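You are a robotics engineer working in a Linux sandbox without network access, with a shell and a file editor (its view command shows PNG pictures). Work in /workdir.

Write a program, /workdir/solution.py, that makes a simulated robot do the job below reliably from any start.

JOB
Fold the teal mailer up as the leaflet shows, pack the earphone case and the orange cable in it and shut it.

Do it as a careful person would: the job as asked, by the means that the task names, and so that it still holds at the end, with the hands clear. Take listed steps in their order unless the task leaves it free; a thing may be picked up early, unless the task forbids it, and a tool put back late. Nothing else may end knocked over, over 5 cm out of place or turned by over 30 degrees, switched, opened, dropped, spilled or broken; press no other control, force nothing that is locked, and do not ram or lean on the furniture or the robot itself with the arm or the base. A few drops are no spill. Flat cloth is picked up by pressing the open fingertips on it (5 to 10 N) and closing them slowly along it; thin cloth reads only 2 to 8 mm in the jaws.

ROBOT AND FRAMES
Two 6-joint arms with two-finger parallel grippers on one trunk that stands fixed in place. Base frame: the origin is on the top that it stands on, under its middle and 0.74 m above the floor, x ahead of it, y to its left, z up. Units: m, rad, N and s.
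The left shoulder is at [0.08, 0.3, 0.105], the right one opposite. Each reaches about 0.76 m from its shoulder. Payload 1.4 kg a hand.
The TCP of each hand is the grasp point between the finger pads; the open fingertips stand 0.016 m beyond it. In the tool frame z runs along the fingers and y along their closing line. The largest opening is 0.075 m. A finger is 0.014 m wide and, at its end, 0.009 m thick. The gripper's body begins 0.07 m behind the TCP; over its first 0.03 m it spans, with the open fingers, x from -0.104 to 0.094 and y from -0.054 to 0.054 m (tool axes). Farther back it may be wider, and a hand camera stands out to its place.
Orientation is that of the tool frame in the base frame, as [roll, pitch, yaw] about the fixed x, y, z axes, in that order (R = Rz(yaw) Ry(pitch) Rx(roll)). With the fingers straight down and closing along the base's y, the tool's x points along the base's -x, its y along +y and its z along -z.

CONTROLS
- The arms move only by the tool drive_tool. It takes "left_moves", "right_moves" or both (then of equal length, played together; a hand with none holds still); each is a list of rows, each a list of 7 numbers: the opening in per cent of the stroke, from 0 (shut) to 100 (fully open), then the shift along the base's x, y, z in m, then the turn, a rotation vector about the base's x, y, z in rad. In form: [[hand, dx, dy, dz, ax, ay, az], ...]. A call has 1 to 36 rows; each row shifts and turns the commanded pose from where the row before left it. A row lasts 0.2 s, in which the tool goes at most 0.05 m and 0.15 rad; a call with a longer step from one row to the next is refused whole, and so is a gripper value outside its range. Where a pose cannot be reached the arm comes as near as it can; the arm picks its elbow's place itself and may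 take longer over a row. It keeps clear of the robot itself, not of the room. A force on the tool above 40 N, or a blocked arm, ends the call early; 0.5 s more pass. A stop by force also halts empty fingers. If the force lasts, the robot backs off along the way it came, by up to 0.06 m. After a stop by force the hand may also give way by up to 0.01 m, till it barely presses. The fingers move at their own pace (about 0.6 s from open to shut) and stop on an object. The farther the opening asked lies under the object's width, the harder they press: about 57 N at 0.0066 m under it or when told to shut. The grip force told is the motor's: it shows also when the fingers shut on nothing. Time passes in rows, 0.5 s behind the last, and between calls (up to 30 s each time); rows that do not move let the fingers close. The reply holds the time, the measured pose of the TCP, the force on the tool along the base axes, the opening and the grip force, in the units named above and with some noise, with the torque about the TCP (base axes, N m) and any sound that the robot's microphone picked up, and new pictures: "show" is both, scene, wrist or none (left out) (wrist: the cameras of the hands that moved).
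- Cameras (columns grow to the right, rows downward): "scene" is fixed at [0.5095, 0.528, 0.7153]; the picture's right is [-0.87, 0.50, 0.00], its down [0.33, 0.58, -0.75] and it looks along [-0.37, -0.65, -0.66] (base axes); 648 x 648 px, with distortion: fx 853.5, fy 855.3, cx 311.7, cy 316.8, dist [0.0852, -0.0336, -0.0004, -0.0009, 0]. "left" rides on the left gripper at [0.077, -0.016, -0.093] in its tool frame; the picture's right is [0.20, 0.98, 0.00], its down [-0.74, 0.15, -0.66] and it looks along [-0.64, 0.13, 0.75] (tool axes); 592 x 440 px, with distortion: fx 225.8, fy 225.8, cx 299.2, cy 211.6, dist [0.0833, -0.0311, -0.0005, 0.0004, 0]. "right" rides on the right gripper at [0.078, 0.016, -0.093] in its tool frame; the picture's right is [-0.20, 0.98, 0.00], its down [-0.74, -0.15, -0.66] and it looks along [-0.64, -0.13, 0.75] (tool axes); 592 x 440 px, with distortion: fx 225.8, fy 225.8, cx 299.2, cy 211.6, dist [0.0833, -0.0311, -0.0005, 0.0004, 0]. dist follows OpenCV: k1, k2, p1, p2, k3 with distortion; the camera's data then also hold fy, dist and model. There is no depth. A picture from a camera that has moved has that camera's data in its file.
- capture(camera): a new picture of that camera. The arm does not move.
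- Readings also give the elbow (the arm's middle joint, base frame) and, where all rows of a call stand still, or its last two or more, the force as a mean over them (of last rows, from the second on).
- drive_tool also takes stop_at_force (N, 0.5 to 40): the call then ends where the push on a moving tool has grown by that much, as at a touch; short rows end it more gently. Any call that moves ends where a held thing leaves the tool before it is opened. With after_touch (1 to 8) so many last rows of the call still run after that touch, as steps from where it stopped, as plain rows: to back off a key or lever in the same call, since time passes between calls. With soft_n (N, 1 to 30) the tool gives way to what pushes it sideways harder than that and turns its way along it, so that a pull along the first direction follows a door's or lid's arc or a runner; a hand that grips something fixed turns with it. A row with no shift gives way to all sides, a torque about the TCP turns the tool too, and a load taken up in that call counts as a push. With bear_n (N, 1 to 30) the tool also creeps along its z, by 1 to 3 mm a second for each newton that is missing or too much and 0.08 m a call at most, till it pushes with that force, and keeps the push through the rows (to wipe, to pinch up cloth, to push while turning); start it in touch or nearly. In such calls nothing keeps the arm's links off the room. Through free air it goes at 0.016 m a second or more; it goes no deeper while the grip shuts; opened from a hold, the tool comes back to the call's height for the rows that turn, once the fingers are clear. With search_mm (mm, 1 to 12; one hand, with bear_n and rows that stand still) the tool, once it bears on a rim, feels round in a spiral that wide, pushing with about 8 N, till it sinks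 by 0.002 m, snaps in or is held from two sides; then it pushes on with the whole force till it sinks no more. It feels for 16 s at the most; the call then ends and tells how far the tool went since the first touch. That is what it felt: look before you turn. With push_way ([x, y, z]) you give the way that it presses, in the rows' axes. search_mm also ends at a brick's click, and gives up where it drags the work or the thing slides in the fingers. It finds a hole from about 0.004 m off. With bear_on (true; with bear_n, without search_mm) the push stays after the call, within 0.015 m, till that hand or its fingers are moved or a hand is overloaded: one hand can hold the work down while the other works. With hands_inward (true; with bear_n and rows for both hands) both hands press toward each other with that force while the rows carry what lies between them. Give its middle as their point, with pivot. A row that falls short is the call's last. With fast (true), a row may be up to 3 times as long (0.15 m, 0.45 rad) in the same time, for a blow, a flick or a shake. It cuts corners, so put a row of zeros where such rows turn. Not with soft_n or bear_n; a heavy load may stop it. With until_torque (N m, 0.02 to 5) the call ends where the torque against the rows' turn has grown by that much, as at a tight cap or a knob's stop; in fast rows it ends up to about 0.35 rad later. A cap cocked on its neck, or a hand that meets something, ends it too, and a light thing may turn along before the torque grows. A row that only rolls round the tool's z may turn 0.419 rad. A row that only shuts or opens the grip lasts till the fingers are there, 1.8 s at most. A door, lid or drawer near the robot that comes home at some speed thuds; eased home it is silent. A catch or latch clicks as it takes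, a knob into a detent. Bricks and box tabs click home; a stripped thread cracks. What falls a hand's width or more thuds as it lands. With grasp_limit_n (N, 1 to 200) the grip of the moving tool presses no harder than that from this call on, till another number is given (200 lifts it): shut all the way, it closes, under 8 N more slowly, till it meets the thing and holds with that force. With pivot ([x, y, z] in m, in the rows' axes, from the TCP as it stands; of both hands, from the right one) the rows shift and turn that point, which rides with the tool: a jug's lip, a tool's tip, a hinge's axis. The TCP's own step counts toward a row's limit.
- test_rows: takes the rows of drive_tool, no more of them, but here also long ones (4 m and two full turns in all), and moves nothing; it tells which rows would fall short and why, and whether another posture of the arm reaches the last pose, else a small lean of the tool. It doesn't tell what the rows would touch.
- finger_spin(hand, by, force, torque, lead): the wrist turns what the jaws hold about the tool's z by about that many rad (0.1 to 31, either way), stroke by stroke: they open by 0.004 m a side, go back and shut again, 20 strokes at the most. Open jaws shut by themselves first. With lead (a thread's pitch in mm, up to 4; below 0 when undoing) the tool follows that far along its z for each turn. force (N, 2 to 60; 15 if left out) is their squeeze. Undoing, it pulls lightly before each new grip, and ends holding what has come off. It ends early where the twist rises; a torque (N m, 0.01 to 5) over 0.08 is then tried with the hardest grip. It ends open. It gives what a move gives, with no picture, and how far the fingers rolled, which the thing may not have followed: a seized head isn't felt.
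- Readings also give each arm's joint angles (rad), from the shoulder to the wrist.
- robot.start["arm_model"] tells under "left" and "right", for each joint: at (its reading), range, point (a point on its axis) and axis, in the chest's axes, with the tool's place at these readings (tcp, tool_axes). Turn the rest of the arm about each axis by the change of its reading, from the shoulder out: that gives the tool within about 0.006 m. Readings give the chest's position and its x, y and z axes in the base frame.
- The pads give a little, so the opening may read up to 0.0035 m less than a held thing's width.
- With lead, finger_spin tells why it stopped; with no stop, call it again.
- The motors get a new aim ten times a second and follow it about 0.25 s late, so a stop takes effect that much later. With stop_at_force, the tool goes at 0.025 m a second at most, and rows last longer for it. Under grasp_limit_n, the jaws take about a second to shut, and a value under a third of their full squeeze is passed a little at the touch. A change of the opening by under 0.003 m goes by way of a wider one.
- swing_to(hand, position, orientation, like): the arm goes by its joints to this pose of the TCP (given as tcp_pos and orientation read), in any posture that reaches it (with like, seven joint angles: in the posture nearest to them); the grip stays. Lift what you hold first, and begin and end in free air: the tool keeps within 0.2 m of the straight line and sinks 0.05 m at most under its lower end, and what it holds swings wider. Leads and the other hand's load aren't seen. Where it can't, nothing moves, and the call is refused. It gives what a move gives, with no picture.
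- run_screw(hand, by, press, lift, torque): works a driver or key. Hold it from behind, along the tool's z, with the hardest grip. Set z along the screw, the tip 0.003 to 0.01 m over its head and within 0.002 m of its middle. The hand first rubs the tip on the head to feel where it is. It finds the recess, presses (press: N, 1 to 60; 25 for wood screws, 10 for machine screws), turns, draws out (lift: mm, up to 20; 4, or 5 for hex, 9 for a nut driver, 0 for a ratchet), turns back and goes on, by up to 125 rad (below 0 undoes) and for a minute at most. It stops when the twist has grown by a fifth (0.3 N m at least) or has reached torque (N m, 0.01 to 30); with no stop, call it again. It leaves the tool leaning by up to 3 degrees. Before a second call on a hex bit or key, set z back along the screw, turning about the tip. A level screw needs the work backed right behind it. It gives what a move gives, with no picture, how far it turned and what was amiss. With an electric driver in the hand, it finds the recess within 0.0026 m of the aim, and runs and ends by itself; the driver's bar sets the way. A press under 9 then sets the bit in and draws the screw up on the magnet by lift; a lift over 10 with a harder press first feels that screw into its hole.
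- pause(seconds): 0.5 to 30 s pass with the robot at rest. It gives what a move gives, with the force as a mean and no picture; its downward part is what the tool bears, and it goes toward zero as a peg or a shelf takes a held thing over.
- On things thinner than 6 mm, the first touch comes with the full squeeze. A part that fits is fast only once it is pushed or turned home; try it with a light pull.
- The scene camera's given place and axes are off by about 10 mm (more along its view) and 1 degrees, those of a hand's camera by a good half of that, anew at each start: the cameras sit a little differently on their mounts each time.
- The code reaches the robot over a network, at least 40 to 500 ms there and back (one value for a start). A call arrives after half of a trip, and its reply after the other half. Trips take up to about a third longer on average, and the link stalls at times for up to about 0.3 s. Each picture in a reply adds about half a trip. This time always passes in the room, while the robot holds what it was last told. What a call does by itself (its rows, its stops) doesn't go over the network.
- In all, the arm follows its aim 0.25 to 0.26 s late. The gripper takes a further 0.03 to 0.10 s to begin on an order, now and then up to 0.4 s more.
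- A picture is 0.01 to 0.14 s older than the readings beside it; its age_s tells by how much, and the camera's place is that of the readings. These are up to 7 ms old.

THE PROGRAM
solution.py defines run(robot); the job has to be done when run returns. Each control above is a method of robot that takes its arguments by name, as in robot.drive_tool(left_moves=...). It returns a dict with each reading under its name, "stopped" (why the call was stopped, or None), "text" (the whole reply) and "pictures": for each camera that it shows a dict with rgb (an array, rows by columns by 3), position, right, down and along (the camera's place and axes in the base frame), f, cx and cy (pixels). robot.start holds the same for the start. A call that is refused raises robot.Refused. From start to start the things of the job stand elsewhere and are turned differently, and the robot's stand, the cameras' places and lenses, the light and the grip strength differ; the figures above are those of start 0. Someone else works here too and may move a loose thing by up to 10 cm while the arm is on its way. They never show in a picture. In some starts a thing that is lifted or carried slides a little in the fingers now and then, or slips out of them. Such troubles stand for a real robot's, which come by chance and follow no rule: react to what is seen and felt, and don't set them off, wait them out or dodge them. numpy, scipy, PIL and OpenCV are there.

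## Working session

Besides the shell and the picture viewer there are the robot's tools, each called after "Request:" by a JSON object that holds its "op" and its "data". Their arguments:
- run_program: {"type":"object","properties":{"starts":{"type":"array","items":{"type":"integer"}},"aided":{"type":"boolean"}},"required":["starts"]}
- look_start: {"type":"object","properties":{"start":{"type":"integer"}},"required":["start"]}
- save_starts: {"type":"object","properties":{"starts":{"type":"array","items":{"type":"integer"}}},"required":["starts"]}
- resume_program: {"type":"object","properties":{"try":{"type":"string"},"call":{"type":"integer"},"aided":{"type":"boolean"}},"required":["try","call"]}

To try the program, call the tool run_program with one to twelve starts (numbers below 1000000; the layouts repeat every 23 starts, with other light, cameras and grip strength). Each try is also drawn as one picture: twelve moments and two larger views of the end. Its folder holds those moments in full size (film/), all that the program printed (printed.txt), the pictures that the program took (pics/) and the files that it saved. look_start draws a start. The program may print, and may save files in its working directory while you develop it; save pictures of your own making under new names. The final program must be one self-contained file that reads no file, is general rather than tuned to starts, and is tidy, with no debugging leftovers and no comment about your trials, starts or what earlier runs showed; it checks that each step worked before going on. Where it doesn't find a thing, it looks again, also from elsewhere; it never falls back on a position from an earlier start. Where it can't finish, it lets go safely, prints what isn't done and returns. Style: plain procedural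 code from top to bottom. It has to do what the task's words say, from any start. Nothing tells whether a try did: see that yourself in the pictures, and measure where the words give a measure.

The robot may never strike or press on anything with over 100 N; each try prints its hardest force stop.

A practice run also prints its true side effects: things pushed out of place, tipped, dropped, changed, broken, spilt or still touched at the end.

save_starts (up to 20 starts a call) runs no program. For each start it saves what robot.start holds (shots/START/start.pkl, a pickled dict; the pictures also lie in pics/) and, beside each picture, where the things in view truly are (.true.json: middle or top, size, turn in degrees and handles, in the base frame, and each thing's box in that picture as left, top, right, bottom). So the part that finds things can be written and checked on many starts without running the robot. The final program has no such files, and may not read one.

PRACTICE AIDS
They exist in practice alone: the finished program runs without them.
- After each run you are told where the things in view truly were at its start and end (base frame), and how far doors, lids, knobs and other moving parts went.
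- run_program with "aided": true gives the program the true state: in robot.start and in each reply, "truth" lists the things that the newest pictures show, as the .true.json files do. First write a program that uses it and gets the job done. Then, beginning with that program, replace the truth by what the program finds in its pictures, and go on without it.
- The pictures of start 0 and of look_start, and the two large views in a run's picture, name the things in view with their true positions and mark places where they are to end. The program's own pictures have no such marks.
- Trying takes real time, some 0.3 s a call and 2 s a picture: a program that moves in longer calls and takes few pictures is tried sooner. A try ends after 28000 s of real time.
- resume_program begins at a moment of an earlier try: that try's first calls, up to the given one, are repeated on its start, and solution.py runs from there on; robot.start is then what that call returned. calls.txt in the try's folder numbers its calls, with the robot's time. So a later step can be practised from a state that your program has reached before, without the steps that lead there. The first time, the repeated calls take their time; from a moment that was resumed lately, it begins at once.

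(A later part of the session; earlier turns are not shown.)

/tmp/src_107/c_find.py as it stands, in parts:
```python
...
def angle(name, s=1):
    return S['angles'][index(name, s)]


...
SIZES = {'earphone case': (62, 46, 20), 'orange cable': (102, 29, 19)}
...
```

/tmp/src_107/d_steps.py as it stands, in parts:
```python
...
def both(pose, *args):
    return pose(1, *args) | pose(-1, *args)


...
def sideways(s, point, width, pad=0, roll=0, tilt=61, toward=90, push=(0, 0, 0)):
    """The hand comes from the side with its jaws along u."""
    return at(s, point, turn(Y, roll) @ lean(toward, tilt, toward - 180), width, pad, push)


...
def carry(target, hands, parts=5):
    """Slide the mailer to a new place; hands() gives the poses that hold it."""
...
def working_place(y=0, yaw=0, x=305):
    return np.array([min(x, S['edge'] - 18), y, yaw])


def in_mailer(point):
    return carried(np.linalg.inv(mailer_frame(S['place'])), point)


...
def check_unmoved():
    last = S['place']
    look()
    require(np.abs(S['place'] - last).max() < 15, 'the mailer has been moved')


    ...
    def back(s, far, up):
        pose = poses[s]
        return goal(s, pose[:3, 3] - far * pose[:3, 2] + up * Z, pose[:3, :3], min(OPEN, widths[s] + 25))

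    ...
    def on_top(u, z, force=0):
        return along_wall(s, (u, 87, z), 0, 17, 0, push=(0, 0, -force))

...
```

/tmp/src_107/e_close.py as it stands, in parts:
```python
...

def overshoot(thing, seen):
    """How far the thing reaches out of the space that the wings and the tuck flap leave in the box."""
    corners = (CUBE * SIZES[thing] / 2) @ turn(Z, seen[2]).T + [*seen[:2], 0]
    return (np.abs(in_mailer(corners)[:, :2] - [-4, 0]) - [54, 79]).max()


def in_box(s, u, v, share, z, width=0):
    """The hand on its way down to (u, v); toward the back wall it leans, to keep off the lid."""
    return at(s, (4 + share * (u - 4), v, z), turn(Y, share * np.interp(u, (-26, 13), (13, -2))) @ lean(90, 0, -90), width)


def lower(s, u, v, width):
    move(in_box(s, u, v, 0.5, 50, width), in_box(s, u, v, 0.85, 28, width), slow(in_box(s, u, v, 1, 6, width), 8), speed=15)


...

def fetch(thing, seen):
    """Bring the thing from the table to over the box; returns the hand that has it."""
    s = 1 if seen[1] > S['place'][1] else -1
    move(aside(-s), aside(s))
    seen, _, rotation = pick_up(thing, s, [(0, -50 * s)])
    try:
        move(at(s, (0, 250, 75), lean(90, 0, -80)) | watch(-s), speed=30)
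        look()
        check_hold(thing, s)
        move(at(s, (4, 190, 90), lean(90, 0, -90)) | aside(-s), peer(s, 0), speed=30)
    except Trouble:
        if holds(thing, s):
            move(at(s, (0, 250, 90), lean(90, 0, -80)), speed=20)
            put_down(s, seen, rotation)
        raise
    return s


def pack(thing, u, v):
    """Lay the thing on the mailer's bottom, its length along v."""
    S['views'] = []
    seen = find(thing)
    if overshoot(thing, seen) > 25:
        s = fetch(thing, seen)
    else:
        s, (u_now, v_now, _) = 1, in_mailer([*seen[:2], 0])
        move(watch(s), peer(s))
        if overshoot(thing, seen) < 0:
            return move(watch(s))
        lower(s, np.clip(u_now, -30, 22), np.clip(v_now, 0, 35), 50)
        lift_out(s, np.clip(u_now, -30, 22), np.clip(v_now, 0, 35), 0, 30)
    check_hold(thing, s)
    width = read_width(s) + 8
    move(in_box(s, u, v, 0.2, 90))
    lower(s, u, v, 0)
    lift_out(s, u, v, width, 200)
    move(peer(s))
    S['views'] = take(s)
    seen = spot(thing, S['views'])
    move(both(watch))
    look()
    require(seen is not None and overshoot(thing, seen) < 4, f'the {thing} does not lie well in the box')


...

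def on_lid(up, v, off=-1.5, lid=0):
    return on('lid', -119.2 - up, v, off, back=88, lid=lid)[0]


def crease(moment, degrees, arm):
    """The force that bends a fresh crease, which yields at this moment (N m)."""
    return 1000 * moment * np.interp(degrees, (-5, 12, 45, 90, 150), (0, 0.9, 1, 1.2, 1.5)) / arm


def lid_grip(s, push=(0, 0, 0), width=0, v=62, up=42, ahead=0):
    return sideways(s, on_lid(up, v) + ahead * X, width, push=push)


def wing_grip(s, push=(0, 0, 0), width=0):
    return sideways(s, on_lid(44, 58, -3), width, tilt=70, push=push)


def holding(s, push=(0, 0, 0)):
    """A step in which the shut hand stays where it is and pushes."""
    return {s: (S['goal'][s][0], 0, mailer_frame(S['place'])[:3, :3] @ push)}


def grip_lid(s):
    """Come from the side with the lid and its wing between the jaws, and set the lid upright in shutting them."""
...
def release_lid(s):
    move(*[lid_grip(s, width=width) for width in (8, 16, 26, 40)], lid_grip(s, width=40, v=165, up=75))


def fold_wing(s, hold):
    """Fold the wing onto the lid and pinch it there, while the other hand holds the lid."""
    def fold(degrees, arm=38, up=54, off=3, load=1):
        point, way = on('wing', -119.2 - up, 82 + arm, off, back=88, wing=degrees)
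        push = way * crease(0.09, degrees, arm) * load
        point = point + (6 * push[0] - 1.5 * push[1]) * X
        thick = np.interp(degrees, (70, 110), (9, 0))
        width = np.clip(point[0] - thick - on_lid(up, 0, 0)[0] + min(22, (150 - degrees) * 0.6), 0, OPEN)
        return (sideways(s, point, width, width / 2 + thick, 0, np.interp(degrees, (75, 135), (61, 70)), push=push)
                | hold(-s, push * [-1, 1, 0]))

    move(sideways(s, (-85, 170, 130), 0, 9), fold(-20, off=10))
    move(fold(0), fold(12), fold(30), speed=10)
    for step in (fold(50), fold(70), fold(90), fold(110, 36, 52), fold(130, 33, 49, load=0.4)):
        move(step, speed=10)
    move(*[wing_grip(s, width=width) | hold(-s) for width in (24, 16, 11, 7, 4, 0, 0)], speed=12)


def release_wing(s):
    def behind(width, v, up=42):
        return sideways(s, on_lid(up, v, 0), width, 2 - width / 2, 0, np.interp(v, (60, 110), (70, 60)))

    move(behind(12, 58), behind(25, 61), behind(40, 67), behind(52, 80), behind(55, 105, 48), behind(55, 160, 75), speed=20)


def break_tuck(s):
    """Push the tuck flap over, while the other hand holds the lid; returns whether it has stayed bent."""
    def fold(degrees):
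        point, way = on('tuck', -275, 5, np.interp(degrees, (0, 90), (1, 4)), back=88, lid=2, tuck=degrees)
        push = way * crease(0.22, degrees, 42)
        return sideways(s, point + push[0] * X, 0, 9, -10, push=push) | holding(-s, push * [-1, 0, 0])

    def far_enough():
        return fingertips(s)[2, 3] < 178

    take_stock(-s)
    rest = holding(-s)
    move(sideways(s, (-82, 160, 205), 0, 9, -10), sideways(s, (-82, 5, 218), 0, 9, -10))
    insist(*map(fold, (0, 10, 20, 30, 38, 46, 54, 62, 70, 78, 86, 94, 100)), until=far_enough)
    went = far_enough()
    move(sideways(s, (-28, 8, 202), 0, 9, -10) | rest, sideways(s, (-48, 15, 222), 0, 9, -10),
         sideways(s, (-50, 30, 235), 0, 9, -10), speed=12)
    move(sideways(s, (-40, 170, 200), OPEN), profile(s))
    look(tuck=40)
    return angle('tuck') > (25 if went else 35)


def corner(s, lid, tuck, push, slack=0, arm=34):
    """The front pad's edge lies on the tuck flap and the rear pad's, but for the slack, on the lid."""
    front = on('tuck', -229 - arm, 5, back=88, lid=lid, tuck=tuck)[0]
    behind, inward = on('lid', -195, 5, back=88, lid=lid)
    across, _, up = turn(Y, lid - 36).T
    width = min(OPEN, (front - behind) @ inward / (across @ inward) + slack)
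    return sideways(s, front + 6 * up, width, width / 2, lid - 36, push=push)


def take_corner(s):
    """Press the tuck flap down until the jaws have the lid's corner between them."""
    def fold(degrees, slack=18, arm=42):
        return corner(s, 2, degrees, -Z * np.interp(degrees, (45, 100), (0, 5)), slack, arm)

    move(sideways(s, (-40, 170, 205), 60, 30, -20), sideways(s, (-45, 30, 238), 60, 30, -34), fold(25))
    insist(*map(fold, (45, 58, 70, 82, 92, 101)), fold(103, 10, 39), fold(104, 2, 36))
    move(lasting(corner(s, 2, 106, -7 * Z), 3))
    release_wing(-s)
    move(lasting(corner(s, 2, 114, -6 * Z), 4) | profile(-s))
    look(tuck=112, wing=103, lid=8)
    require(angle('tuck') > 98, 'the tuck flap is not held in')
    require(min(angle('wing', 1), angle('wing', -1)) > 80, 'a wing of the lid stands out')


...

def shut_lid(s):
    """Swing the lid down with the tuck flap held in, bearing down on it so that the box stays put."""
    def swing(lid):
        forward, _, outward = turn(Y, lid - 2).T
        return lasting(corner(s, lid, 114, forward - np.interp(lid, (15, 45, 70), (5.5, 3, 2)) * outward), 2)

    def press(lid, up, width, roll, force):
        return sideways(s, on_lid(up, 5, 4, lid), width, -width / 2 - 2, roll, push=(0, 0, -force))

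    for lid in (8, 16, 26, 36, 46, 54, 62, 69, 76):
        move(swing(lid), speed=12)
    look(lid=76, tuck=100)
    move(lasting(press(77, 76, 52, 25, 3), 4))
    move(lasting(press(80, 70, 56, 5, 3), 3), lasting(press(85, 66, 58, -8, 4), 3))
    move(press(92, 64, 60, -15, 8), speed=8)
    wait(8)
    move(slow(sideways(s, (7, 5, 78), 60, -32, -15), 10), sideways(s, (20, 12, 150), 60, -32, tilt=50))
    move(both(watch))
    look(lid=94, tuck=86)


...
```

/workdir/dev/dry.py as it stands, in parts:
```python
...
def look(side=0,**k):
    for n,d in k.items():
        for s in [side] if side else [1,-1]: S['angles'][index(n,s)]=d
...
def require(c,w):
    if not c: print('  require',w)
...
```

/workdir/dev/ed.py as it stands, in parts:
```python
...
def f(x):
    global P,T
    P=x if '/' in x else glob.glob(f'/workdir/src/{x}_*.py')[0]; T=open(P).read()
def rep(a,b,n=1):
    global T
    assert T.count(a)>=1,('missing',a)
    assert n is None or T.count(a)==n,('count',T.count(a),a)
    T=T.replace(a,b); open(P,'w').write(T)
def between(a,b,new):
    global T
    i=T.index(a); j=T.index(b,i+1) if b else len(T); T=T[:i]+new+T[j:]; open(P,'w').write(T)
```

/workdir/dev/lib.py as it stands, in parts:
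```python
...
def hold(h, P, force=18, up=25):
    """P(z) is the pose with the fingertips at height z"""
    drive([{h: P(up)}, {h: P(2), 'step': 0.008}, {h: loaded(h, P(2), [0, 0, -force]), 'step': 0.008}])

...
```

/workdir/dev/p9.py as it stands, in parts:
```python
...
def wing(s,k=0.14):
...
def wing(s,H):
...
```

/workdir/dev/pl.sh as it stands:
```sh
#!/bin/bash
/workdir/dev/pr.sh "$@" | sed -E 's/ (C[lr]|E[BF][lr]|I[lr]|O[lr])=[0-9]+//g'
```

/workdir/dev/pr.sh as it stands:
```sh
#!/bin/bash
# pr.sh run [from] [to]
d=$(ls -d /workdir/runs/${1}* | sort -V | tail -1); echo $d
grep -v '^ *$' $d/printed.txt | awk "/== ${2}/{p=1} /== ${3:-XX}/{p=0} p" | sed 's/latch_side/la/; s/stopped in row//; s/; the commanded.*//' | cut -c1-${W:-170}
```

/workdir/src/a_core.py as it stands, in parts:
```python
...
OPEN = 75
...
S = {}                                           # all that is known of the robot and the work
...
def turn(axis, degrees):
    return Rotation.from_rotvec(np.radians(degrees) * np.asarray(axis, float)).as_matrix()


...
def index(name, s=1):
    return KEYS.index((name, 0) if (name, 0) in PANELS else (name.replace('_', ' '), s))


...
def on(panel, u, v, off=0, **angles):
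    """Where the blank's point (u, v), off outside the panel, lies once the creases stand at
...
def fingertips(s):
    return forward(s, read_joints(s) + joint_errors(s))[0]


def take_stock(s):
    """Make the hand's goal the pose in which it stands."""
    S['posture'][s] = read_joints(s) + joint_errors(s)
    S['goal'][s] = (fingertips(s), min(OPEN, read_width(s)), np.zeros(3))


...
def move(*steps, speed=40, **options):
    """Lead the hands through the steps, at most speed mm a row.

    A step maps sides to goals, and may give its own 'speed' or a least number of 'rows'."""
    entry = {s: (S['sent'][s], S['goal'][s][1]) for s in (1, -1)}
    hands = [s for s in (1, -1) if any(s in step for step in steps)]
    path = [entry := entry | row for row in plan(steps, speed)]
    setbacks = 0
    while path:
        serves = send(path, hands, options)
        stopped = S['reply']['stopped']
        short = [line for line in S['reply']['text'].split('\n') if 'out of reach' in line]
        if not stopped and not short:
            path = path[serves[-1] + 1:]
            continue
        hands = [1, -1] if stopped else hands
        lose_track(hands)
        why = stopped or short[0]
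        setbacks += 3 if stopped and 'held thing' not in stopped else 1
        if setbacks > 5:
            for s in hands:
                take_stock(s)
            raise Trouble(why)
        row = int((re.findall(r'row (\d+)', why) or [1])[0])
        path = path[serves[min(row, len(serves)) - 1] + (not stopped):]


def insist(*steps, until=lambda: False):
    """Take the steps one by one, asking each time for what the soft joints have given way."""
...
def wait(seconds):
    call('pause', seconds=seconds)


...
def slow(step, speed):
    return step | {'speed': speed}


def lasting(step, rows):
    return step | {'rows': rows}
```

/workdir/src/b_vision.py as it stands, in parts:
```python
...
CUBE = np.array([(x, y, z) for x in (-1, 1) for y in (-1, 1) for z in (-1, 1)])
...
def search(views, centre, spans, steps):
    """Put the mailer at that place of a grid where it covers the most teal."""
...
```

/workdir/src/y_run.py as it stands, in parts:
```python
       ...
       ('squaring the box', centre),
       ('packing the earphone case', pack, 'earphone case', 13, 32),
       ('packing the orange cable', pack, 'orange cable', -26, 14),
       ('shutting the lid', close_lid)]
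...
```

```bash
cd /workdir; grep -n "insist(" src/*.py; cat > /tmp/bt.py <<'EOF'
import glob,re
for d in sorted(glob.glob('/workdir/runs/10[016]_*')):
    t=open(d+'/printed.txt').read()
    if 'break_tuck:12' not in t: continue
    seg=t[t.index('break_tuck:12'):t.index('break_tuck:15')].split('\n')[1:-1]
    T=0;L=4;out=[]
    for l in seg:
        m=re.search(r'l\((.*?)\) e\((.*?)\).* r\((.*?)\) e\((.*?)\)',l)
        if not m: continue
        k=re.search(r' T=(-?\d+)',l); T=int(k[1]) if k else T
        e=m[2].split(','); r=m[4].split(',')
        out.append(f'{T:2d}/{e[0]:>3}/{r[0]:>2}')
    print(d[-3:],' '.join(out))
EOF
python3 /tmp/bt.py; for d in runs/10[016]_*; do grep -E "shut_lid:1[234]|LOOK shut_lid:18" $d/printed.txt | sed -E 's/\[[0-9]+\] //; s/LOOK.*B=([0-9]+).* L=([0-9]+).* T=([0-9]+).*\|\|/B\1 L\2 T\3/; s/shut_lid:1. l//; s/\| [-0-9,]+//; s/ w[0-9]+//' | tr '\n' ' ' | tr -s ' '; echo; done | grep . | cut -c1-170
```

```text
src/a_core.py:296:def insist(*steps, until=lambda: False):
src/e_close.py:144:    insist(*map(fold, (0, 10, 20, 30, 38, 46, 54, 62, 70, 78, 86, 94, 100)), until=far_enough)
src/e_close.py:168:    insist(*map(fold, (45, 58, 70, 82, 92, 101)), fold(103, 10, 39), fold(104, 2, 36))
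100  7/  1/-1 13/  5/-4 16/ -2/-4 22/ -3/-3 31/ -2/-2 42/  0/-2 52/  0/-1 63/  0/ 0 69/ -1/ 0 80/ -2/ 0 87/ -2/ 1 91/ -2/ 2
101  6/ -3/-1 16/  3/-3 19/ -1/-4 25/ -3/-3 32/ -3/-3 45/  0/-2 57/  0/ 0 66/ -1/-1 73/ -3/ 0 81/  1/ 0 91/ -1/ 2 95/ -2/ 3
102  0/  3/-1 11/  6/-4 13/  0/-4 16/ -2/-3 18/ -4/-3 25/ -4/-2 38/ -1/-1 57/  3/-1 67/  1/ 0 73/ -2/ 0 77/ -5/ 3 82/ -4/ 4 88/ -3/ 4
103  8/ -1/-2 16/  3/-4 20/  0/-4 24/ -4/-2 33/ -3/-2 44/ -2/ 0 58/  0/ 0 64/ -2/ 0 72/  1/ 1 75/  1/ 4 84/ -2/ 4 91/ -3/ 5 93/ -2/ 4
t92  7/  0/ 1 13/  3/-3 16/ -2/-3 21/ -4/-2 26/ -5/-1 38/ -5/ 0 53/ -2/ 0 59/ -3/ 1 66/ -3/ 2 73/  2/ 3 86/  5/ 4 90/  3/ 4 90/  2/ 4
t93  4/ -2/ 0  9/  6/-4 12/  0/-4 14/ -5/-4 16/ -5/-1 22/ -5/-1 37/ -2/ 0 55/  1/ 0 63/ -1/ 0 75/  2/ 2 93/  2/ 3 100/  1/ 4
t94  7/  1/ 0 10/ -2/-2 10/ -6/-2 20/ -5/-1 26/ -6/ 0 31/ -7/ 0 58/ -1/ 1 82/ 19/ 2 90/ 16/-1 94/ 13/-1 94/  8/-2 97/  3/-1 97/  1/-1
t95  6/  1/ 1 13/  4/-1 18/  0/-2 22/ -5/-2 29/ -5/-1 40/ -3/-1 52/ -2/-1 62/ -1/ 1 70/ -2/ 0 83/  4/ 1 94/  2/ 2 103/  0/ 3
t96  5/  1/ 1 13/  5/-2 15/ -1/-3 19/ -5/-2 24/ -6/-2 32/ -5/-1 44/ -3/ 0 58/ -1/ 0 67/ -3/ 1 78/  3/ 1 92/  3/ 1 100/  1/ 1
t97  5/  0/ 0 14/  4/-3 17/  0/-3 22/ -3/-3 30/ -3/-2 41/ -3/-2 53/ -1/-1 61/ -2/-1 68/ -2/ 0 73/ -2/ 2 77/ -4/ 4 84/ -4/ 5 90/ -3/ 5
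t98  6/  1/ 1 14/  4/-1 18/  0/-1 22/ -4/-1 31/ -4/-2 41/ -2/-1 52/ -2/-1 62/ -2/-1 70/ -2/ 0 76/  1/ 0 90/  0/ 1 95/  0/ 2
t99  7/  1/ 1 14/  3/-1 18/  1/-2 21/ -4/-1 27/ -5/-1 40/ -3/-1 54/ -1/-1 61/ -2/-1 70/ -3/-1 76/  1/ 0 86/  1/ 0 89/ -1/ 0 89/  1/ 1
104  7/ -1/ 0 10/ -3/-2 10/ -7/-2 20/ -5/ 0 26/ -6/ 1 31/ -7/ 1 47/ -4/ 2 76/  9/ 3 86/ 18/ 0 93/ 13/-1 96/  9/-2
105  7/  1/ 0  7/  0/-1  9/ -7/-2  9/ -9/ 1  9/-13/ 2 11/-14/ 5 11/-13/ 6 11/-12/ 8 11/-15/ 8 12/-17/ 7 26/ -9/ 8 30/ -8/ 8 96/  7/ 5
106  6/ -1/ 0 14/  2/-4 19/ -2/-4 25/ -4/-3 39/ -2/-2 45/ -5/-2 54/ -5/ 0 63/ -4/ 1 70/ -4/ 2 76/  8/ 3 86/  8/ 3 90/  7/ 3 90/  5/ 3
107  5/  1/-1 10/  7/-5 12/  0/-4 14/ -1/-2 14/ -3/-2 30/  1/-1 43/  2/-1 54/  2/-1 64/  1/ 0 76/ -3/ 2 85/ -4/ 3 87/ -5/ 3 87/ -2/ 4
108  8/  0/-1 16/  3/-2 20/ -1/-2 24/ -4/-2 27/ -6/-1 39/ -3/-1 50/ -2/ 0 59/ -3/ 0 71/ -2/ 1 80/  6/ 1 93/  7/ 2 100/  5/ 2
112  7/  1/ 0 13/  5/-2 17/ -1/-2 22/ -3/-1 27/ -4/-1 43/ -1/-1 52/ -1/-1 65/ -1/ 0 72/ -1/ 0 76/  0/ 0 85/  0/ 1 93/ -1/ 2
113  7/  0/ 0  9/  1/-2  9/ -5/ 0  9/-10/-1 20/ -7/ 1 24/ -7/ 1 30/ -7/ 1 64/  2/ 3 90/ 17/ 1 90/ 13/ 0 93/  9/-1 96/  7/-1 96/  7/-1
114  7/ -2/-1 10/ -1/-3 10/ -9/-3 20/ -6/-2 25/ -7/-1 32/ -7/ 1 52/ -1/ 2 77/ 11/ 3 84/ 14/ 2 87/  4/ 2 92/  1/ 3 93/  1/ 2 96/  2/ 3
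115  7/ -3/ 0 14/  2/-2 18/ -2/-3 23/ -6/-2 26/ -7/-2 42/ -2/-1 54/ -2/-1 62/ -2/ 0 71/ -2/ 1 75/  6/ 3 85/  6/ 4 90/  4/ 4 90/  4/ 4
116  5/ -1/-1 12/  3/-3 16/ -1/-3 19/ -5/-2 24/ -6/-1 39/ -2/-1 54/ -1/-1 65/ -2/-1 72/  1/ 0 84/  2/ 2 93/  2/ 3 95/  2/ 3 97/  1/ 4
120  7/ -1/-1 14/  3/-3 18/ -2/-3 23/ -5/-3 31/ -4/-2 43/ -3/-1 55/ -3/-1 63/ -3/-1 71/ -2/ 1 75/  2/ 2 85/  3/ 3 90/  3/ 4 90/  2/ 4
123  7/ -1/ 0 15/  3/-3 17/ -3/-3 22/ -5/-3 31/ -4/-2 42/ -3/-2 51/ -3/-1 60/ -2/ 0 70/ -1/ 1 79/  5/ 1 88/  3/ 2 91/  1/ 3 93/  1/ 4
128  5/  1/ 0 13/  5/-4 13/ -3/-4 20/ -5/-3 24/ -7/-2 31/ -7/-1 50/ -3/ 0 61/ -2/ 1 70/ -2/ 1 76/  7/ 3 89/  5/ 4 93/  3/ 4 95/  3/ 5
129  7/ -1/-1  7/  1/-2  7/ -8/-1 18/ -7/ 0 23/ -8/ 1 29/ -9/ 1 52/ -3/ 3 64/ -2/ 3 76/ 14/ 2 86/ 15/ 3 90/ 11/ 1 90/  7/ 0 94/  6/-1
130  5/ -2/ 1 11/  6/-3 13/  1/-3 15/ -2/-2 17/ -5/-1 29/ -2/-1 47/  2/-1 54/  0/-1 64/  0/ 0 75/ -1/ 0 86/ -2/ 1 88/ -2/ 1 90/ -1/ 2
131  6/  2/ 1 11/  2/-2 15/ -2/-3 19/ -5/-1 25/ -5/-1 38/ -4/-1 48/ -3/ 0 61/ -2/ 2 72/ -1/ 2 74/  6/ 3 84/  4/ 3 91/  3/ 4 95/  2/ 3
133  6/  2/ 0 14/  4/-4 16/ -1/-4 20/ -5/-3 23/ -5/-2 31/ -5/-1 44/ -2/-1 59/ -1/-1 65/ -1/ 0 73/  1/ 1 83/  2/ 2 90/  1/ 3 90/  1/ 4
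134  3/  3/-2 11/  3/-4 14/ -1/-4 23/ -1/-3 37/  4/-3 45/  3/-3 54/  2/-3 63/  1/-3 80/ -2/-2 86/ -5/ 1 92/ -6/ 1 95/ -6/ 2
(32,6,75) e(-7,0,-2) tilt2 F=84 L=77 T=103 (26,9,68) e(-9,6,-14) L=95 T=84 (25,9,71) e(-10,6,-7) B87 L95 T84 off 1,1,0 [0.78] 
(32,6,77) e(-7,1,0) (25,9,70) e(-6,5,-11) L=96 T=83 (25,8,73) e(-7,4,-5) LOOK shut_lid:18 308,6,1 B=87 Cl=79 Cr=81 EBl=90 EBr=90 EFl=83 EFr=90 F=85 Il=95 Ir=94 L=91 Ol=91
(43,8,68) e(-2,3,-10) L=82 T=95 (39,6,80) e(-4,1,-2) (35,7,73) e(-8,3,-5) L=91 T=88 LOOK shut_lid:18 270,0,0 B=92 Cl=76 Cr=81 EBl=90 EBr=84 EFl=89 EFr=80 F=87 Il=95 Ir=94
(31,2,78) e(-11,-1,0) T=100 (26,5,69) e(-8,6,-13) L=96 T=83 (26,5,72) e(-8,6,-6) B=87 B87 L95 T84 off 0,-1,0 Cl=-9 [0.76] 
(35,6,79) e(-3,-1,1) tilt2 F=83 L=77 T=96 (27,10,72) e(-6,6,-10) L=96 T=83 (27,10,74) e(-6,6,-4) LOOK shut_lid:18 301,4,4 B=86 Cl=79 Cr=80 EBl=90 EBr=91 EFl=90 EFr=89 F=8
(34,5,83) e(-3,-2,6) F=84 (27,12,73) e(-6,5,-9) L=93 T=86 (27,11,76) e(-7,5,-2) B89 L93 T86 off 0,1,-1 Cl=-11 [0.73] 
(27,5,77) e(-10,-1,0) (23,8,73) e(-7,3,-9) L=95 T=84 (21,8,76) e(-8,3,-2) B88 L94 T85 off 0,-1,0 [0.8] 
(30,5,76) e(-7,0,-1) F=84 T=104 (27,8,72) e(-5,5,-10) L=95 T=84 (27,8,75) e(-6,4,-3) LOOK shut_lid:18 306,18,8 B=88 Cl=77 Cr=81 EBl=90 EBr=90 EFl=89 EFr=89 F=85 Il=95 Ir=
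(32,4,75) e(-4,0,-2) L=79 T=99 (27,9,70) e(-4,5,-12) L=97 T=82 (28,8,73) e(-4,4,-5) LOOK shut_lid:18 303,12,8 B=88 Cl=76 Cr=81 EBl=90 EBr=90 EFl=88 EFr=86 F=85 Il=94 Ir=9
(32,3,77) e(-7,-2,-1) L=76 (25,7,71) e(-6,5,-11) L=95 T=84 (25,7,74) e(-6,4,-4) LOOK shut_lid:18 305,8,-1 B=89 Cl=78 Cr=79 EBl=90 EBr=90 EFl=89 EFr=80 F=85 Il=95 Ir=95 L=
(31,4,74) e(-6,1,-3) tilt2 L=77 (25,6,71) e(-6,5,-11) L=93 T=86 (25,5,74) e(-5,4,-4) B=90 LOOK shut_lid:18 302,20,3 B=88 Cl=80 Cr=79 EBl=81 EBr=90 EFl=82 EFr=89 F=85 Il=9
(31,4,75) e(-5,0,-2) L=79 T=99 (26,8,71) e(-4,5,-11) L=97 T=82 (26,9,73) e(-4,5,-5) B86 L97 T82 off 1,1,0 [0.77] 
(33,3,79) e(-6,-4,2) T=96 Wr=103 (28,9,71) e(-6,5,-11) F=84 L=96 T=83 (29,10,74) e(-6,5,-4) B87 L95 T84 off -1,0,0 [0.82] 
(31,4,76) e(-8,0,-1) F=83 (29,7,70) e(-8,4,-12) L=92 T=88 (30,6,73) e(-7,3,-5) B91 L91 T88 off 1,0,0 L=-8 [0.72] 
(30,0,74) e(-7,1,-3) tilt1 T=108 (26,1,71) e(-9,5,-11) L=93 T=86 (25,1,73) e(-10,5,-4) B89 L93 T86 off 2,1,1 Cl=-9 [0.83] 
(34,5,82) e(-3,-2,4) F=84 T=99 (29,10,74) e(-5,5,-8) L=94 T=85 (29,9,76) e(-5,4,-2) B89 L94 T85 off 0,0,0 Cl=-11 L=-11 [0.81] 
(30,6,75) e(-7,1,-3) F=84 L=80 T=99 (24,9,70) e(-5,6,-12) L=97 T=82 (25,9,73) e(-4,5,-5) B86 L97 T82 off 0,1,-1 [0.81] 
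(32,3,75) e(-5,0,-2) tilt1 L=80 T=99 (25,2,78) e(-7,0,-4) L=89 T=88 (23,0,73) e(-10,1,-5) L=96 T=83 B86 L96 T83 off 0,0,-1 EFl=-12 L=-8 [0.85] 
(29,4,77) e(-7,-1,0) L=76 T=101 (25,7,72) e(-5,4,-10) F=84 L=95 T=84 (24,7,75) e(-6,3,-3) LOOK shut_lid:18 299,7,3 B=93 Cl=78 Cr=80 EBl=86 EBr=90 EFl=78 EFr=90 F=85 Il=94
(31,4,74) e(-7,0,-3) tilt1 L=79 T=101 (24,6,71) e(-5,3,-11) L=96 T=84 (24,6,73) e(-5,2,-5) B87 L95 T84 off 1,1,0 EFl=-10 T=16 Wl=-15 [0.85] 
(30,4,76) e(-7,0,-2) (27,8,71) e(-5,5,-11) L=94 T=85 (25,7,73) e(-7,4,-4) B89 L94 T86 off 1,0,0 [0.86] 
(31,5,78) e(-6,-1,0) F=84 L=77 T=102 (27,7,74) e(-6,2,-8) L=96 T=83 (25,5,77) e(-7,1,-1) B87 L95 T84 off 0,1,-1 Cl=-13 [0.77] 
(30,3,77) e(-8,-2,0) F=84 L=76 T=101 (26,6,72) e(-6,4,-10) L=96 T=83 (25,6,75) e(-6,3,-3) B87 L95 T84 off 0,0,0 Wr=9 [0.85] 
(28,6,74) e(-10,2,-4) F=84 T=102 (25,10,70) e(-6,7,-12) L=96 T=83 (24,10,72) e(-7,6,-6) LOOK shut_lid:18 317,-1,1 B=87 Cl=79 Cr=80 EBl=78 EBr=90 EFl=83 EFr=90 F=85 Il=95 
(31,2,76) e(-6,-2,-2) L=76 (28,7,71) e(-6,5,-11) L=95 T=84 (27,6,74) e(-6,4,-4) B88 L94 T85 off -2,-1,0 Cl=-8 T=11 [0.8] 
(30,2,76) e(-7,-1,-1) F=84 T=101 (25,5,73) e(-6,4,-9) L=96 T=83 (24,5,75) e(-6,4,-2) B86 L96 T83 off 0,1,0 EFl=-12 [0.88] 
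(27,4,76) e(-10,0,-1) F=84 T=105 (25,6,71) e(-8,3,-11) L=97 T=82 (25,5,74) e(-9,2,-4) B86 L96 T82 off -1,1,0 EFl=-12 L=-10 [0.82] 
(31,3,76) e(-6,-1,-1) F=84 T=102 (27,6,70) e(-5,5,-12) L=95 T=84 (26,8,72) e(-5,5,-5) LOOK shut_lid:18 309,2,0 B=87 Cl=80 Cr=79 EBl=90 EBr=89 EFl=90 EFr=90 F=86 Il=94 Ir=
(31,5,76) e(-8,-1,-1) F=84 L=75 T=103 (28,10,70) e(-6,5,-12) L=95 T=84 (28,11,71) e(-7,5,-6) B88 L94 T84 off 1,1,0 [0.81] 
(30,4,75) e(-5,0,-3) F=84 L=78 T=102 (24,7,71) e(-4,5,-11) L=95 T=84 (23,6,73) e(-5,3,-4) LOOK shut_lid:18 306,10,2 B=86 Cl=79 Cr=79 EBl=90 EBr=90 EFl=90 EFr=89 F=85 Il=9
```

```bash
cd /workdir; W=170 dev/pl.sh 101_start105 lid | sed -n '24,50p'; W=170 dev/pl.sh 101_start113 lid | sed -n '27,44p';  W=170 dev/pl.sh 100_start102 lid | sed -n '54,80p'
```

```text
[450] release_wing:4 l(-44,166,137) e(0,2,-2) w55 | 315,-4,0  Wl=103
[451] fold_wings:5 l(10,175,150) e(1,2,0) w75 | 315,-4,0  
[455] LOOK fold_wings:7 315,-4,0 B=85 F=86 L=4 Wl=103 Wr=172 || off -1,0,0 Cl=-9 [0.8]
[456] break_tuck:12 l(-91,6,213) e(1,2,-4) w0 | 315,-3,0  
[457] insist:4 l(-68,6,216) e(1,2,-3) w0 r(-61,-54,112) e(0,1,1) w4 | 314,-3,0 tilt1 T=7
[458] insist:4 l(-58,6,214) e(0,1,-4) w0 r(-60,-55,110) e(-1,-1,-1) w4 | 314,-6,-2  L=7
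[459] insist:4 l(-59,6,214) e(-7,0,-3) w0 r(-61,-55,110) e(-2,-1,-1) w5 | 315,-7,-3  T=9
[460] insist:4 l(-57,6,214) e(-9,-1,0) w0 r(-60,-55,110) e(1,-1,-1) w5 | 318,-9,-4  B=85
[461] insist:4 l(-56,6,213) e(-13,-2,2) w0 r(-60,-55,110) e(2,-2,-1) w5 | 318,-9,-4  
[462] insist:4 l(-55,6,213) e(-14,-3,6) w0 r(-60,-54,111) e(5,-3,0) w5 | 321,-11,-4  L=4 T=11
[463] insist:4 l(-50,6,209) e(-13,-4,6) w0 r(-58,-54,110) e(6,-3,0) w6 | 321,-12,-5  B=88 L=3
[464] insist:4 l(-46,5,208) e(-12,-5,10) w0 r(-55,-54,111) e(8,-3,0) w5 | 321,-13,-6  B=91 L=-0
[465] insist:4 l(-46,4,206) e(-15,-7,13) w0 r(-54,-55,110) e(8,-3,0) w6 | 320,-13,-6  
[466] insist:4 l(-46,3,204) e(-17,-8,17) w0 f27 r(-55,-54,110) e(7,-2,0) w6 | 320,-13,-6  T=12
[467] insist:4 l(-39,2,200) e(-9,-8,19) w0 f26 r(-56,-54,111) e(8,-3,0) w6 | 322,-12,-5  T=26
[468] insist:4 l(-38,2,198) e(-8,-8,23) w0 f30 r(-56,-54,111) e(8,-2,0) w5 | 322,-12,-5  T=30
[469] insist:4 l(-27,-2,174) e(7,-4,4) w0 r(-66,-54,110) e(5,4,0) w5 | 326,-2,-2 tilt6 T=96
[470] break_tuck:15 l(-56,27,230) e(2,0,-3) w0 r(-55,-56,111) e(4,1,0) w5 | 313,-2,-1 tilt1 L=-2 T=49
[471] break_tuck:17 l(14,168,150) e(-1,0,0) w75 | 312,-3,-1  
[475] LOOK break_tuck:18 312,-3,-1 B=91 F=86 L=-2 T=49 Wl=103 Wr=172 || off 0,-1,0 Cl=-9 T=10 [0.75]
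[476] take_corner:5 l(-61,6,207) e(2,2,0) w40 | 312,-3,-1  
[477] insist:4 l(-54,7,195) e(2,2,0) w54 | 312,-3,-1  
[478] insist:4 l(-56,4,183) e(-2,0,-2) w62 | 312,-3,-1  T=58
[479] insist:4 l(-54,3,175) e(-3,-1,-1) w67 | 312,-3,-1  T=69
[480] insist:4 l(-50,3,168) e(0,-1,1) w70 | 312,-3,-1  T=80
[481] insist:4 l(-49,3,162) e(1,-1,3) w70 | 312,-3,-1  T=89
[482] insist:4 l(-47,4,160) e(2,-2,7) w70 | 311,-4,-1  T=91
[423] break_tuck:12 l(-92,6,216) e(0,2,-1) w0 | 318,-3,0  
[424] insist:4 l(-69,5,216) e(0,3,-3) w0 r(-61,-54,109) e(0,2,1) w5 | 317,-1,0  T=7
[425] insist:4 l(-57,5,214) e(1,2,-4) w0 r(-60,-54,109) e(-2,1,1) w5 | 316,-4,-2  L=7 T=9
[426] insist:4 l(-56,5,213) e(-5,1,-3) w0 r(-59,-55,109) e(0,0,1) w6 | 317,-6,-3  
[427] insist:4 l(-54,6,213) e(-10,1,-1) w0 r(-59,-54,108) e(-1,-1,0) w6 | 317,-7,-3  B=85
[428] insist:4 l(-47,6,210) e(-7,0,-1) w0 r(-58,-55,108) e(1,-1,0) w6 | 318,-7,-3  T=20
[429] insist:4 l(-43,5,209) e(-7,-1,2) w0 r(-58,-54,109) e(1,-1,1) w6 | 318,-7,-3  T=24
[430] insist:4 l(-38,6,206) e(-7,-1,3) w0 r(-58,-55,108) e(1,-1,0) w6 | 318,-7,-3  T=30
[431] insist:4 l(-27,5,192) e(2,-1,-6) w0 r(-58,-54,109) e(3,-1,1) w6 | 319,-6,-2  T=64
[432] insist:4 l(-9,6,184) e(17,4,-9) w0 r(-63,-54,109) e(1,3,1) w5 | 319,0,1 tilt1 L=2 T=90
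[433] insist:4 l(-10,4,183) e(13,3,-4) w0 r(-63,-54,108) e(0,2,0) w5 | 318,0,1 tilt1 
[434] insist:4 l(-13,2,182) e(9,1,1) w0 r(-64,-55,108) e(-1,1,0) w5 | 317,1,2 tilt3 L=4 T=93
[435] insist:4 l(-13,1,178) e(7,1,3) w0 r(-63,-56,108) e(-1,1,0) w5 | 316,1,2 tilt3 T=96
[436] insist:4 l(-15,1,177) e(7,0,7) w0 r(-63,-55,108) e(-1,0,0) w5 | 316,0,2 tilt4 L=6
[437] break_tuck:15 l(-50,27,229) e(1,1,-4) w0 r(-59,-55,109) e(-3,2,1) w5 | 310,2,2  L=4 T=54
[438] break_tuck:17 l(28,166,150) e(1,2,0) w75 | 310,2,2  
[442] LOOK break_tuck:18 310,2,2 B=87 F=85 L=4 T=54 Wl=103 Wr=172 || off -1,-1,0 Cl=-8 EFl=-13 T=9 [0.82]
[443] take_corner:5 l(-63,6,209) e(0,2,3) w39 | 310,2,2  
   STOP  3 (left hand): the held thing left the tool
[523] release_wing:4 r(-34,-160,140) e(-3,1,1) w56 | 297,2,1  L=9 T=104 Wr=104
[524] take_corner:9 l(-38,3,154) e(5,-1,-2) w41 r(21,-169,149) e(-2,1,-1) w75 | 296,2,1  T=113
[528] LOOK take_corner:10 296,2,1 B=90 F=86 L=10 T=113 Wl=103 Wr=104 || off 0,-1,0 Cl=-11 EFr=-9 [0.79]
[529] shut_lid:10 l(-30,4,151) e(8,1,-3) w40 | 296,2,1  L=11 T=115
[530] shut_lid:10 l(-15,5,141) e(4,3,-9) w42 | 289,4,1  B=91 L=18
[531] shut_lid:10 l(-3,5,133) e(1,2,-10) w42 | 289,4,1  L=28
[532] shut_lid:10 l(9,5,124) e(0,3,-10) w42 | 289,4,1  L=38
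[533] shut_lid:10 l(19,6,112) e(-3,3,-10) w42 | 287,4,1  L=48
[534] shut_lid:10 l(24,4,102) e(-6,2,-10) w41 | 286,4,1  L=56
   STOP  2 (left hand): the held thing left the tool
   STOP  1 (left hand): the held thing left the tool
[537] shut_lid:10 l(39,6,99) e(-7,0,-1) w39 | 276,1,-1  L=62 T=101
[538] shut_lid:10 l(43,6,87) e(-7,0,-2) w40 | 276,1,-1  L=69
[539] shut_lid:10 l(44,5,85) e(-8,-1,7) w39 | 276,1,-1  
[543] LOOK shut_lid:11 276,1,-1 F=86 L=69 T=101 Wl=103 Wr=103 || off 0,0,0 Cl=-11 EFr=-9 [0.83]
[544] shut_lid:12 l(43,8,68) e(-2,3,-10) w53 | 270,1,-1  L=82 T=95
[545] shut_lid:13 l(39,6,80) e(-4,1,-2) w58 | 270,1,-1  
[546] shut_lid:14 l(35,7,73) e(-8,3,-5) w59 | 270,1,-1  L=91 T=88
[548] shut_lid:16 l(55,12,145) e(-2,0,-5) w60 | 271,1,-1  
[549] shut_lid:17 l(25,172,120) e(-1,0,-5) w75 r(28,-172,125) e(0,0,0) w75 | 271,1,-1  
[553] LOOK shut_lid:18 270,0,0 B=92 F=87 L=85 T=88 Wl=100 Wr=100 [0.78]
[554] run:8 l(-9,289,135) e(1,-1,-5) w75 r(-7,-288,138) e(2,2,-2) w75 |   
The mailer is folded, packed and shut.
END 554 t852 None B=91 F=86 L=91 T=88 Wl=103 Wr=103
```

```bash
cd /workdir; cat dev/ed.py; cat > /tmp/e1.py <<'EOF'
exec(open('/workdir/dev/ed.py').read())
f('a')
rep("""    setbacks = 0
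    while path:""","""    setbacks, pushing = 0, any(S['goal'][s][2].any() for s in hands)
    while path:""")
rep("""        why = stopped or short[0]
        setbacks += 3 if stopped and 'held thing' not in stopped else 1
""","""        why = stopped or short[0]
        skip = not stopped or (pushing and 'blocked' in why)  # a hand that is meant to push may well stand still
        setbacks += 1 if skip or 'held thing' in why else 3
""")
rep("+ (not stopped):]","+ skip:]")
f('e')
rep("""def overshoot(thing, seen):
    \"\"\"How far the thing reaches out of the space that the wings and the tuck flap leave in the box.\"\"\"
    corners = (CUBE * SIZES[thing] / 2) @ turn(Z, seen[2]).T + [*seen[:2], 0]
    return (np.abs(in_mailer(corners)[:, :2] - [-4, 0]) - [54, 79]).max()
""","""ROOM = {'earphone case': (54, 66), 'orange cable': (54, 79)}  # the wings come down deepest in front, by the case


def overshoot(thing, seen):
    \"\"\"How far the thing reaches out of the space that the wings and the tuck flap leave in the box.\"\"\"
    corners = (CUBE * SIZES[thing] / 2) @ turn(Z, seen[2]).T + [*seen[:2], 0]
    return (np.abs(in_mailer(corners)[:, :2] - [-4, 0]) - ROOM[thing]).max()
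""")
between("def lower(s","def fetch(","""def lower(s, u, v, z, width):
    move(in_box(s, u, v, 0.7, 50, width), in_box(s, u, v, 1, 32, width), slow(in_box(s, u, v, 1, z, width), 8), speed=15)


def lift_out(s, u, v, z, width, grip):
    move(lasting(in_box(s, u, v, 1, z, width), 5), in_box(s, u, v, 1, 32, width), in_box(s, u, v, 0.7, 50, width),
         in_box(s, u, v, 0.2, 90, width), speed=15, grasp_limit_n=grip)


""")
rep('''def pack(thing, u, v):
    """Lay the thing on the mailer's bottom, its length along v."""''','''def pack(thing, u, v, z):
    """Lay the thing on the mailer's bottom, its length along v; the fingertips go down to z."""''')
rep("""        lower(s, np.clip(u_now, -30, 22), np.clip(v_now, 0, 35), 50)
        lift_out(s, np.clip(u_now, -30, 22), np.clip(v_now, 0, 35), 0, 30)
""","""        grip = np.clip(u_now, -30, 16), np.clip(v_now, -20, 50), 6
        lower(s, *grip, SIZES[thing][1] + 12)
        lift_out(s, *grip, 0, 30)
""")
rep("""    lower(s, u, v, 0)
    lift_out(s, u, v, width, 200)""","""    lower(s, u, v, z, 0)
    lift_out(s, u, v, z, width, 200)""")
rep("overshoot(thing, seen) < 4,","overshoot(thing, seen) < 3,")
between("def fold_wing(s, hold):","def release_wing(","""def on_wing(s, hold, degrees, arm=38, up=54, off=3, load=1):
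    \"\"\"The front finger folds the wing and the rear one comes up behind the lid. If the other hand
    holds the lid, hold gives its step, and it pushes back.\"\"\"
    point, way = on('wing', -119.2 - up, 82 + arm, off, back=88, wing=degrees)
    push = way * crease(0.09, degrees, arm) * load
    point = point + (6 * push[0] - 1.5 * push[1]) * X
    thick = np.interp(degrees, (70, 110), (9, 0))
    width = np.clip(point[0] - thick - on_lid(up, 0, 0)[0] + min(22, (150 - degrees) * 0.6), 0, OPEN)
    step = sideways(s, point, width, width / 2 + thick, 0, np.interp(degrees, (75, 135), (61, 70)), push=push)
    return step | hold(-s, push * [-1, 1, 0]) if hold else step


def fold_wing(s, hold):
    \"\"\"Fold the wing onto the lid and pinch it there, while the other hand holds the lid.\"\"\"
    move(sideways(s, (-85, 170, 130), 0, 9), on_wing(s, hold, -20, off=10))
    move(*[on_wing(s, hold, degrees) for degrees in (0, 12, 30)], speed=10)
    for pose in ((50,), (70,), (90,), (110, 36, 52), (130, 33, 49, 3, 0.4)):
        move(on_wing(s, hold, *pose), speed=10)
    move(*[wing_grip(s, width=width) | hold(-s) for width in PINCH], speed=12)


def pinch_wings():
    \"\"\"Pinch both wings to the lid at once; they stand square to it already.\"\"\"
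    move(both(sideways, (-45, 170, 130), 60), slow(both(on_wing, None, 70, 38, 54, 3, 0), 20))
    for pose in ((90, 38, 54, 3, 0), (110, 36, 52, 3, 0.6), (130, 33, 49, 3, 0.4)):
        move(both(on_wing, None, *pose), speed=10)
    move(*[both(wing_grip, (0, 0, 0), width) for width in PINCH], speed=12)


""")
rep("""def on_lid(up""","""PINCH = (24, 16, 11, 7, 4, 0, 0)  # the openings by which the jaws shut on a wing


def on_lid(up""")
between("def break_tuck(s):","def corner(","""def break_tuck(s, effort):
    \"\"\"Push the tuck flap over, while the other hand holds the lid; returns whether it has stayed bent.
    Its crease may need a greater effort until it first gives.\"\"\"
    def fold(degrees):
        point, way = on('tuck', -275, 5, np.interp(degrees, (0, 90), (1, 4)), back=88, lid=2, tuck=degrees)
        push = way * crease(0.22, degrees, 42)
        load = np.interp(degrees, (10, 38, 62, 86), (1, effort, effort, 1))
        return sideways(s, point + push[0] * X, 0, 9, -10, push=load * push) | holding(-s, load * push * [-1, 0, 0])

    def far_enough():
        return fingertips(s)[2, 3] < 178

    take_stock(-s)
    rest = holding(-s)
    move(sideways(s, (-82, 160, 205), 0, 9, -10), sideways(s, (-82, 5, 218), 0, 9, -10))
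    insist(*map(fold, (0, 10, 20, 30, 38, 46, 54, 62, 70, 78, 86, 94, 100)), until=far_enough)
    went = fingertips(s)[2, 3] < 186
    move(sideways(s, (-28, 8, 202), 0, 9, -10) | rest, sideways(s, (-48, 15, 222), 0, 9, -10),
         sideways(s, (-50, 30, 235), 0, 9, -10), speed=12)
    move(sideways(s, (-40, 170, 200), OPEN), profile(s, -15))
    look(tuck=45 if went else 15)
    return angle('tuck') > 32


""")
between("def take_corner(s):","def shut_lid(","""def way_to_corner(s):
    return [sideways(s, (-40, 170, 205), 60, 30, -20), sideways(s, (-45, 30, 238), 60, 30, -34)]


def take_corner(s):
    \"\"\"Press the tuck flap down until the jaws have the lid's corner between them.\"\"\"
    def fold(degrees, slack=18, arm=42):
        return corner(s, 2, degrees, -Z * np.interp(degrees, (45, 100), (0, 5)), slack, arm)

    try:
        move(*way_to_corner(s), fold(25))
        insist(*map(fold, (45, 58, 70, 82, 92, 101)), fold(103, 10, 39), fold(104, 2, 36))
        move(lasting(corner(s, 2, 106, -7 * Z), 3))
        release_wing(-s)
        move(lasting(corner(s, 2, 114, -6 * Z), 4) | profile(-s))
        look(tuck=112, wing=103, lid=8)
        require(angle('tuck') > 98, 'the tuck flap is not held in')
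        require(min(angle('wing', 1), angle('wing', -1)) > 80, 'a wing of the lid stands out')
    except Trouble:
        move(*[slow(fold(degrees), 10) for degrees in (92, 70, 45, 25)], *way_to_corner(s)[::-1], speed=25)
        S['angles'][index('tuck')] = min(angle('tuck'), 60)
        raise


def profile(s, u=15):
    \"\"\"A pose from which the hand's camera sees the lid and its tuck flap edge on.\"\"\"
    return sideways(s, (u, 170, 150), OPEN, tilt=55)


""")
s=open('/workdir/src/e_close.py').read()
s=s[:s.index("def shut_lid(s):")]+'''def on_top(s, lid, up, width, roll, force):
    """The rear finger presses on the lid."""
    return sideways(s, on_lid(up, 5, 4, lid), width, -width / 2 - 2, roll, push=(0, 0, -force))


def swing_lid(s):
    """Swing the lid down with the tuck flap held in, bearing down on it so that the box stays put."""
    for lid in (8, 16, 26, 36, 46, 54, 62, 69, 76):
        forward, _, outward = turn(Y, lid - 2).T
        move(lasting(corner(s, lid, 114, forward - np.interp(lid, (15, 45, 70), (5.5, 3, 2)) * outward), 2), speed=12)
    look(lid=76, tuck=100)
    move(lasting(on_top(s, 77, 76, 52, 25, 3), 4))
    move(lasting(on_top(s, 80, 70, 56, 5, 3), 3), lasting(on_top(s, 85, 66, 58, -8, 4), 3))


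def above_lid(s):
    return [slow(sideways(s, (7, 5, 78), 60, -32, -15), 10), sideways(s, (20, 12, 150), 60, -32, tilt=50)]


def press_lid(s):
    """Press the lid home, and keep it there while its crease sets."""
    for force in (8, 14, 20):
        move(on_top(s, 92, 64, 60, -15, force), speed=8)
        if down := fingertips(s)[2, 3] < 81:
            break
    wait(8)
    move(*above_lid(s))
    move(both(watch))
    look(lid=94, tuck=86)
    require(down and angle('back') + angle('lid') > 166, 'the lid is not down')
    require(angle('tuck') > 68 and min(angle('wing', 1), angle('wing', -1)) > 55, 'a flap of the lid is not inside')


def fold_wings():
    """Fold both wings in; the right hand then holds the lid by its wing."""
    require(angle('lid') < 25, 'the lid does not stand open')
    if angle('wing', -1) > 65:
        pinch_wings()
        carry(working_place(), lambda: both(wing_grip))
    else:
        grip_lid(-1)
        check_unmoved()
        carry(working_place(), lambda: lid_grip(-1) | profile(1))
        look()
        fold_wing(1, lid_grip)
        release_lid(-1)
        fold_wing(-1, wing_grip)
    release_wing(1)
    move(profile(1))
    S['angles'][index('wing', -1)] = 170
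    look(side=1, wing=100)
    require(angle('wing') > 75, "the lid's wing stands out")


def close_lid():
    if angle('lid') > 60:
        move(*above_lid(1)[::-1])
        return press_lid(1)
    try:
        fold_wings()
        require(any(break_tuck(1, effort) for effort in (1.3, 2.3, 3.2)), 'the tuck flap does not bend')
        take_corner(1)
    except Trouble:
        if angle('wing', -1) > 150:
            release_wing(-1)
        raise
    swing_lid(1)
    press_lid(1)
'''
open('/workdir/src/e_close.py','w').write(s)
f('y')
rep("13, 32),","13, 31, 6),")
rep("-26, 14),","-26, 14, 17),")
EOF
cp -r src /tmp/src_107b; python3 /tmp/e1.py; cat dev/dry.py | head -60
```

```text
"""exec me; then f('d'); rep(a,b); saved at once"""
import glob
def f(x):
    global P,T
    P=x if '/' in x else glob.glob(f'/workdir/src/{x}_*.py')[0]; T=open(P).read()
def rep(a,b,n=1):
    global T
    assert T.count(a)>=1,('missing',a)
    assert n is None or T.count(a)==n,('count',T.count(a),a)
    T=T.replace(a,b); open(P,'w').write(T)
def between(a,b,new):
    global T
    i=T.index(a); j=T.index(b,i+1) if b else len(T); T=T[:i]+new+T[j:]; open(P,'w').write(T)
"""kinematic dry run of the stages from a snapshot: dry.py run stage [last]"""
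exec(open('/workdir/dev/off.py').read())
snaps=pickle.load(open(run_dir(sys.argv[1])+'/snaps.pkl','rb')); L=load(sys.argv[1])
name,st,n,_,_=snaps[sys.argv[2]]; S['clicks']=0; S.update(st)
l=[x for x in L if x['n']<=n][-1]
class Fake:
    def __init__(o): o.r=dict(l['reply'],text='',stopped=None,heard='click'); o.tcp={s:S['sent'][s].copy() for s in (1,-1)}; o.t=0
    def drive_tool(o,left_moves=None,right_moves=None,**k):
        for s,rows in ((1,left_moves),(-1,right_moves)):
            for r in rows or []:
                T=o.tcp[s]; o.tcp[s]=frame(Rotation.from_rotvec(r[4:]).as_matrix()@T[:3,:3],T[:3,3]+1000*np.array(r[1:4]))
            if rows:
                q=S['posture'][s]-joint_errors(s); o.r[NAME[s]+'_joint angles']=[q[0],q[1],0,*q[2:]]; o.r[NAME[s]+'_gripper_width']=max(rows[-1][0]*0.00075,0.009)+0.02*(rows[-1][0]==0 and 'grasp_limit_n' in k)
                o.r[NAME[s]+'_tcp_pos']=o.tcp[s][:3,3]/1000; o.r[NAME[s]+'_orientation']=Rotation.from_matrix(o.tcp[s][:3,:3]).as_euler('xyz')
                tips=forward(s,S['posture'][s])[0]; g=S['goal'][s][0]; e=np.linalg.norm(tips[:3,3]-g[:3,3]); a=np.degrees(np.linalg.norm(turn_between(tips,g)))
                if e>1 or a>2: print('  short',NAME[s],sys._getframe(3).f_code.co_name,sys._getframe(3).f_lineno-sys._getframe(3).f_code.co_firstlineno,round(e),round(a),np.degrees(q).round())
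        o.t+=0.2*len(left_moves or right_moves)+0.8
        return dict(o.r)
    def pause(o,seconds): o.t+=seconds; return dict(o.r)
    def capture(o,camera): return {'pictures':{NAME[s]:{**p,'rgb':cv2.imdecode(p['rgb'],-1)} for s,p in l['raw']}}
    def test_rows(o,**k): return {'text':'every row is in reach'}
S['robot']=Fake(); S['reply']=S['robot'].r; S['views']=[]
Fake.Refused=KeyError; S.setdefault('latched',set()); S.setdefault('adrift',set()); S.setdefault('left edge',335)
def look(side=0,**k):
    for n,d in k.items():
        for s in [side] if side else [1,-1]: S['angles'][index(n,s)]=d
def holds(*a): return True
def require(c,w):
    if not c: print('  require',w)
def spot(t,v): return np.array({'earphone case':(232,295,100,.8),'orange cable':(200,-420,70,.8)}[t],float)
names='find park edge lift back front setback earsL earsR sideL sideR centre case cable lid end'.split()
for name,(w,stage,*a) in list(zip(names,JOB))[names.index(sys.argv[2]):]:
    print('==',name,round(S['robot'].t)); stage(*a)
    if name=='sideR': grip_front(1); gather_side(-1); latch_side(-1); withdraw()
print('ok',round(S['robot'].t))
```

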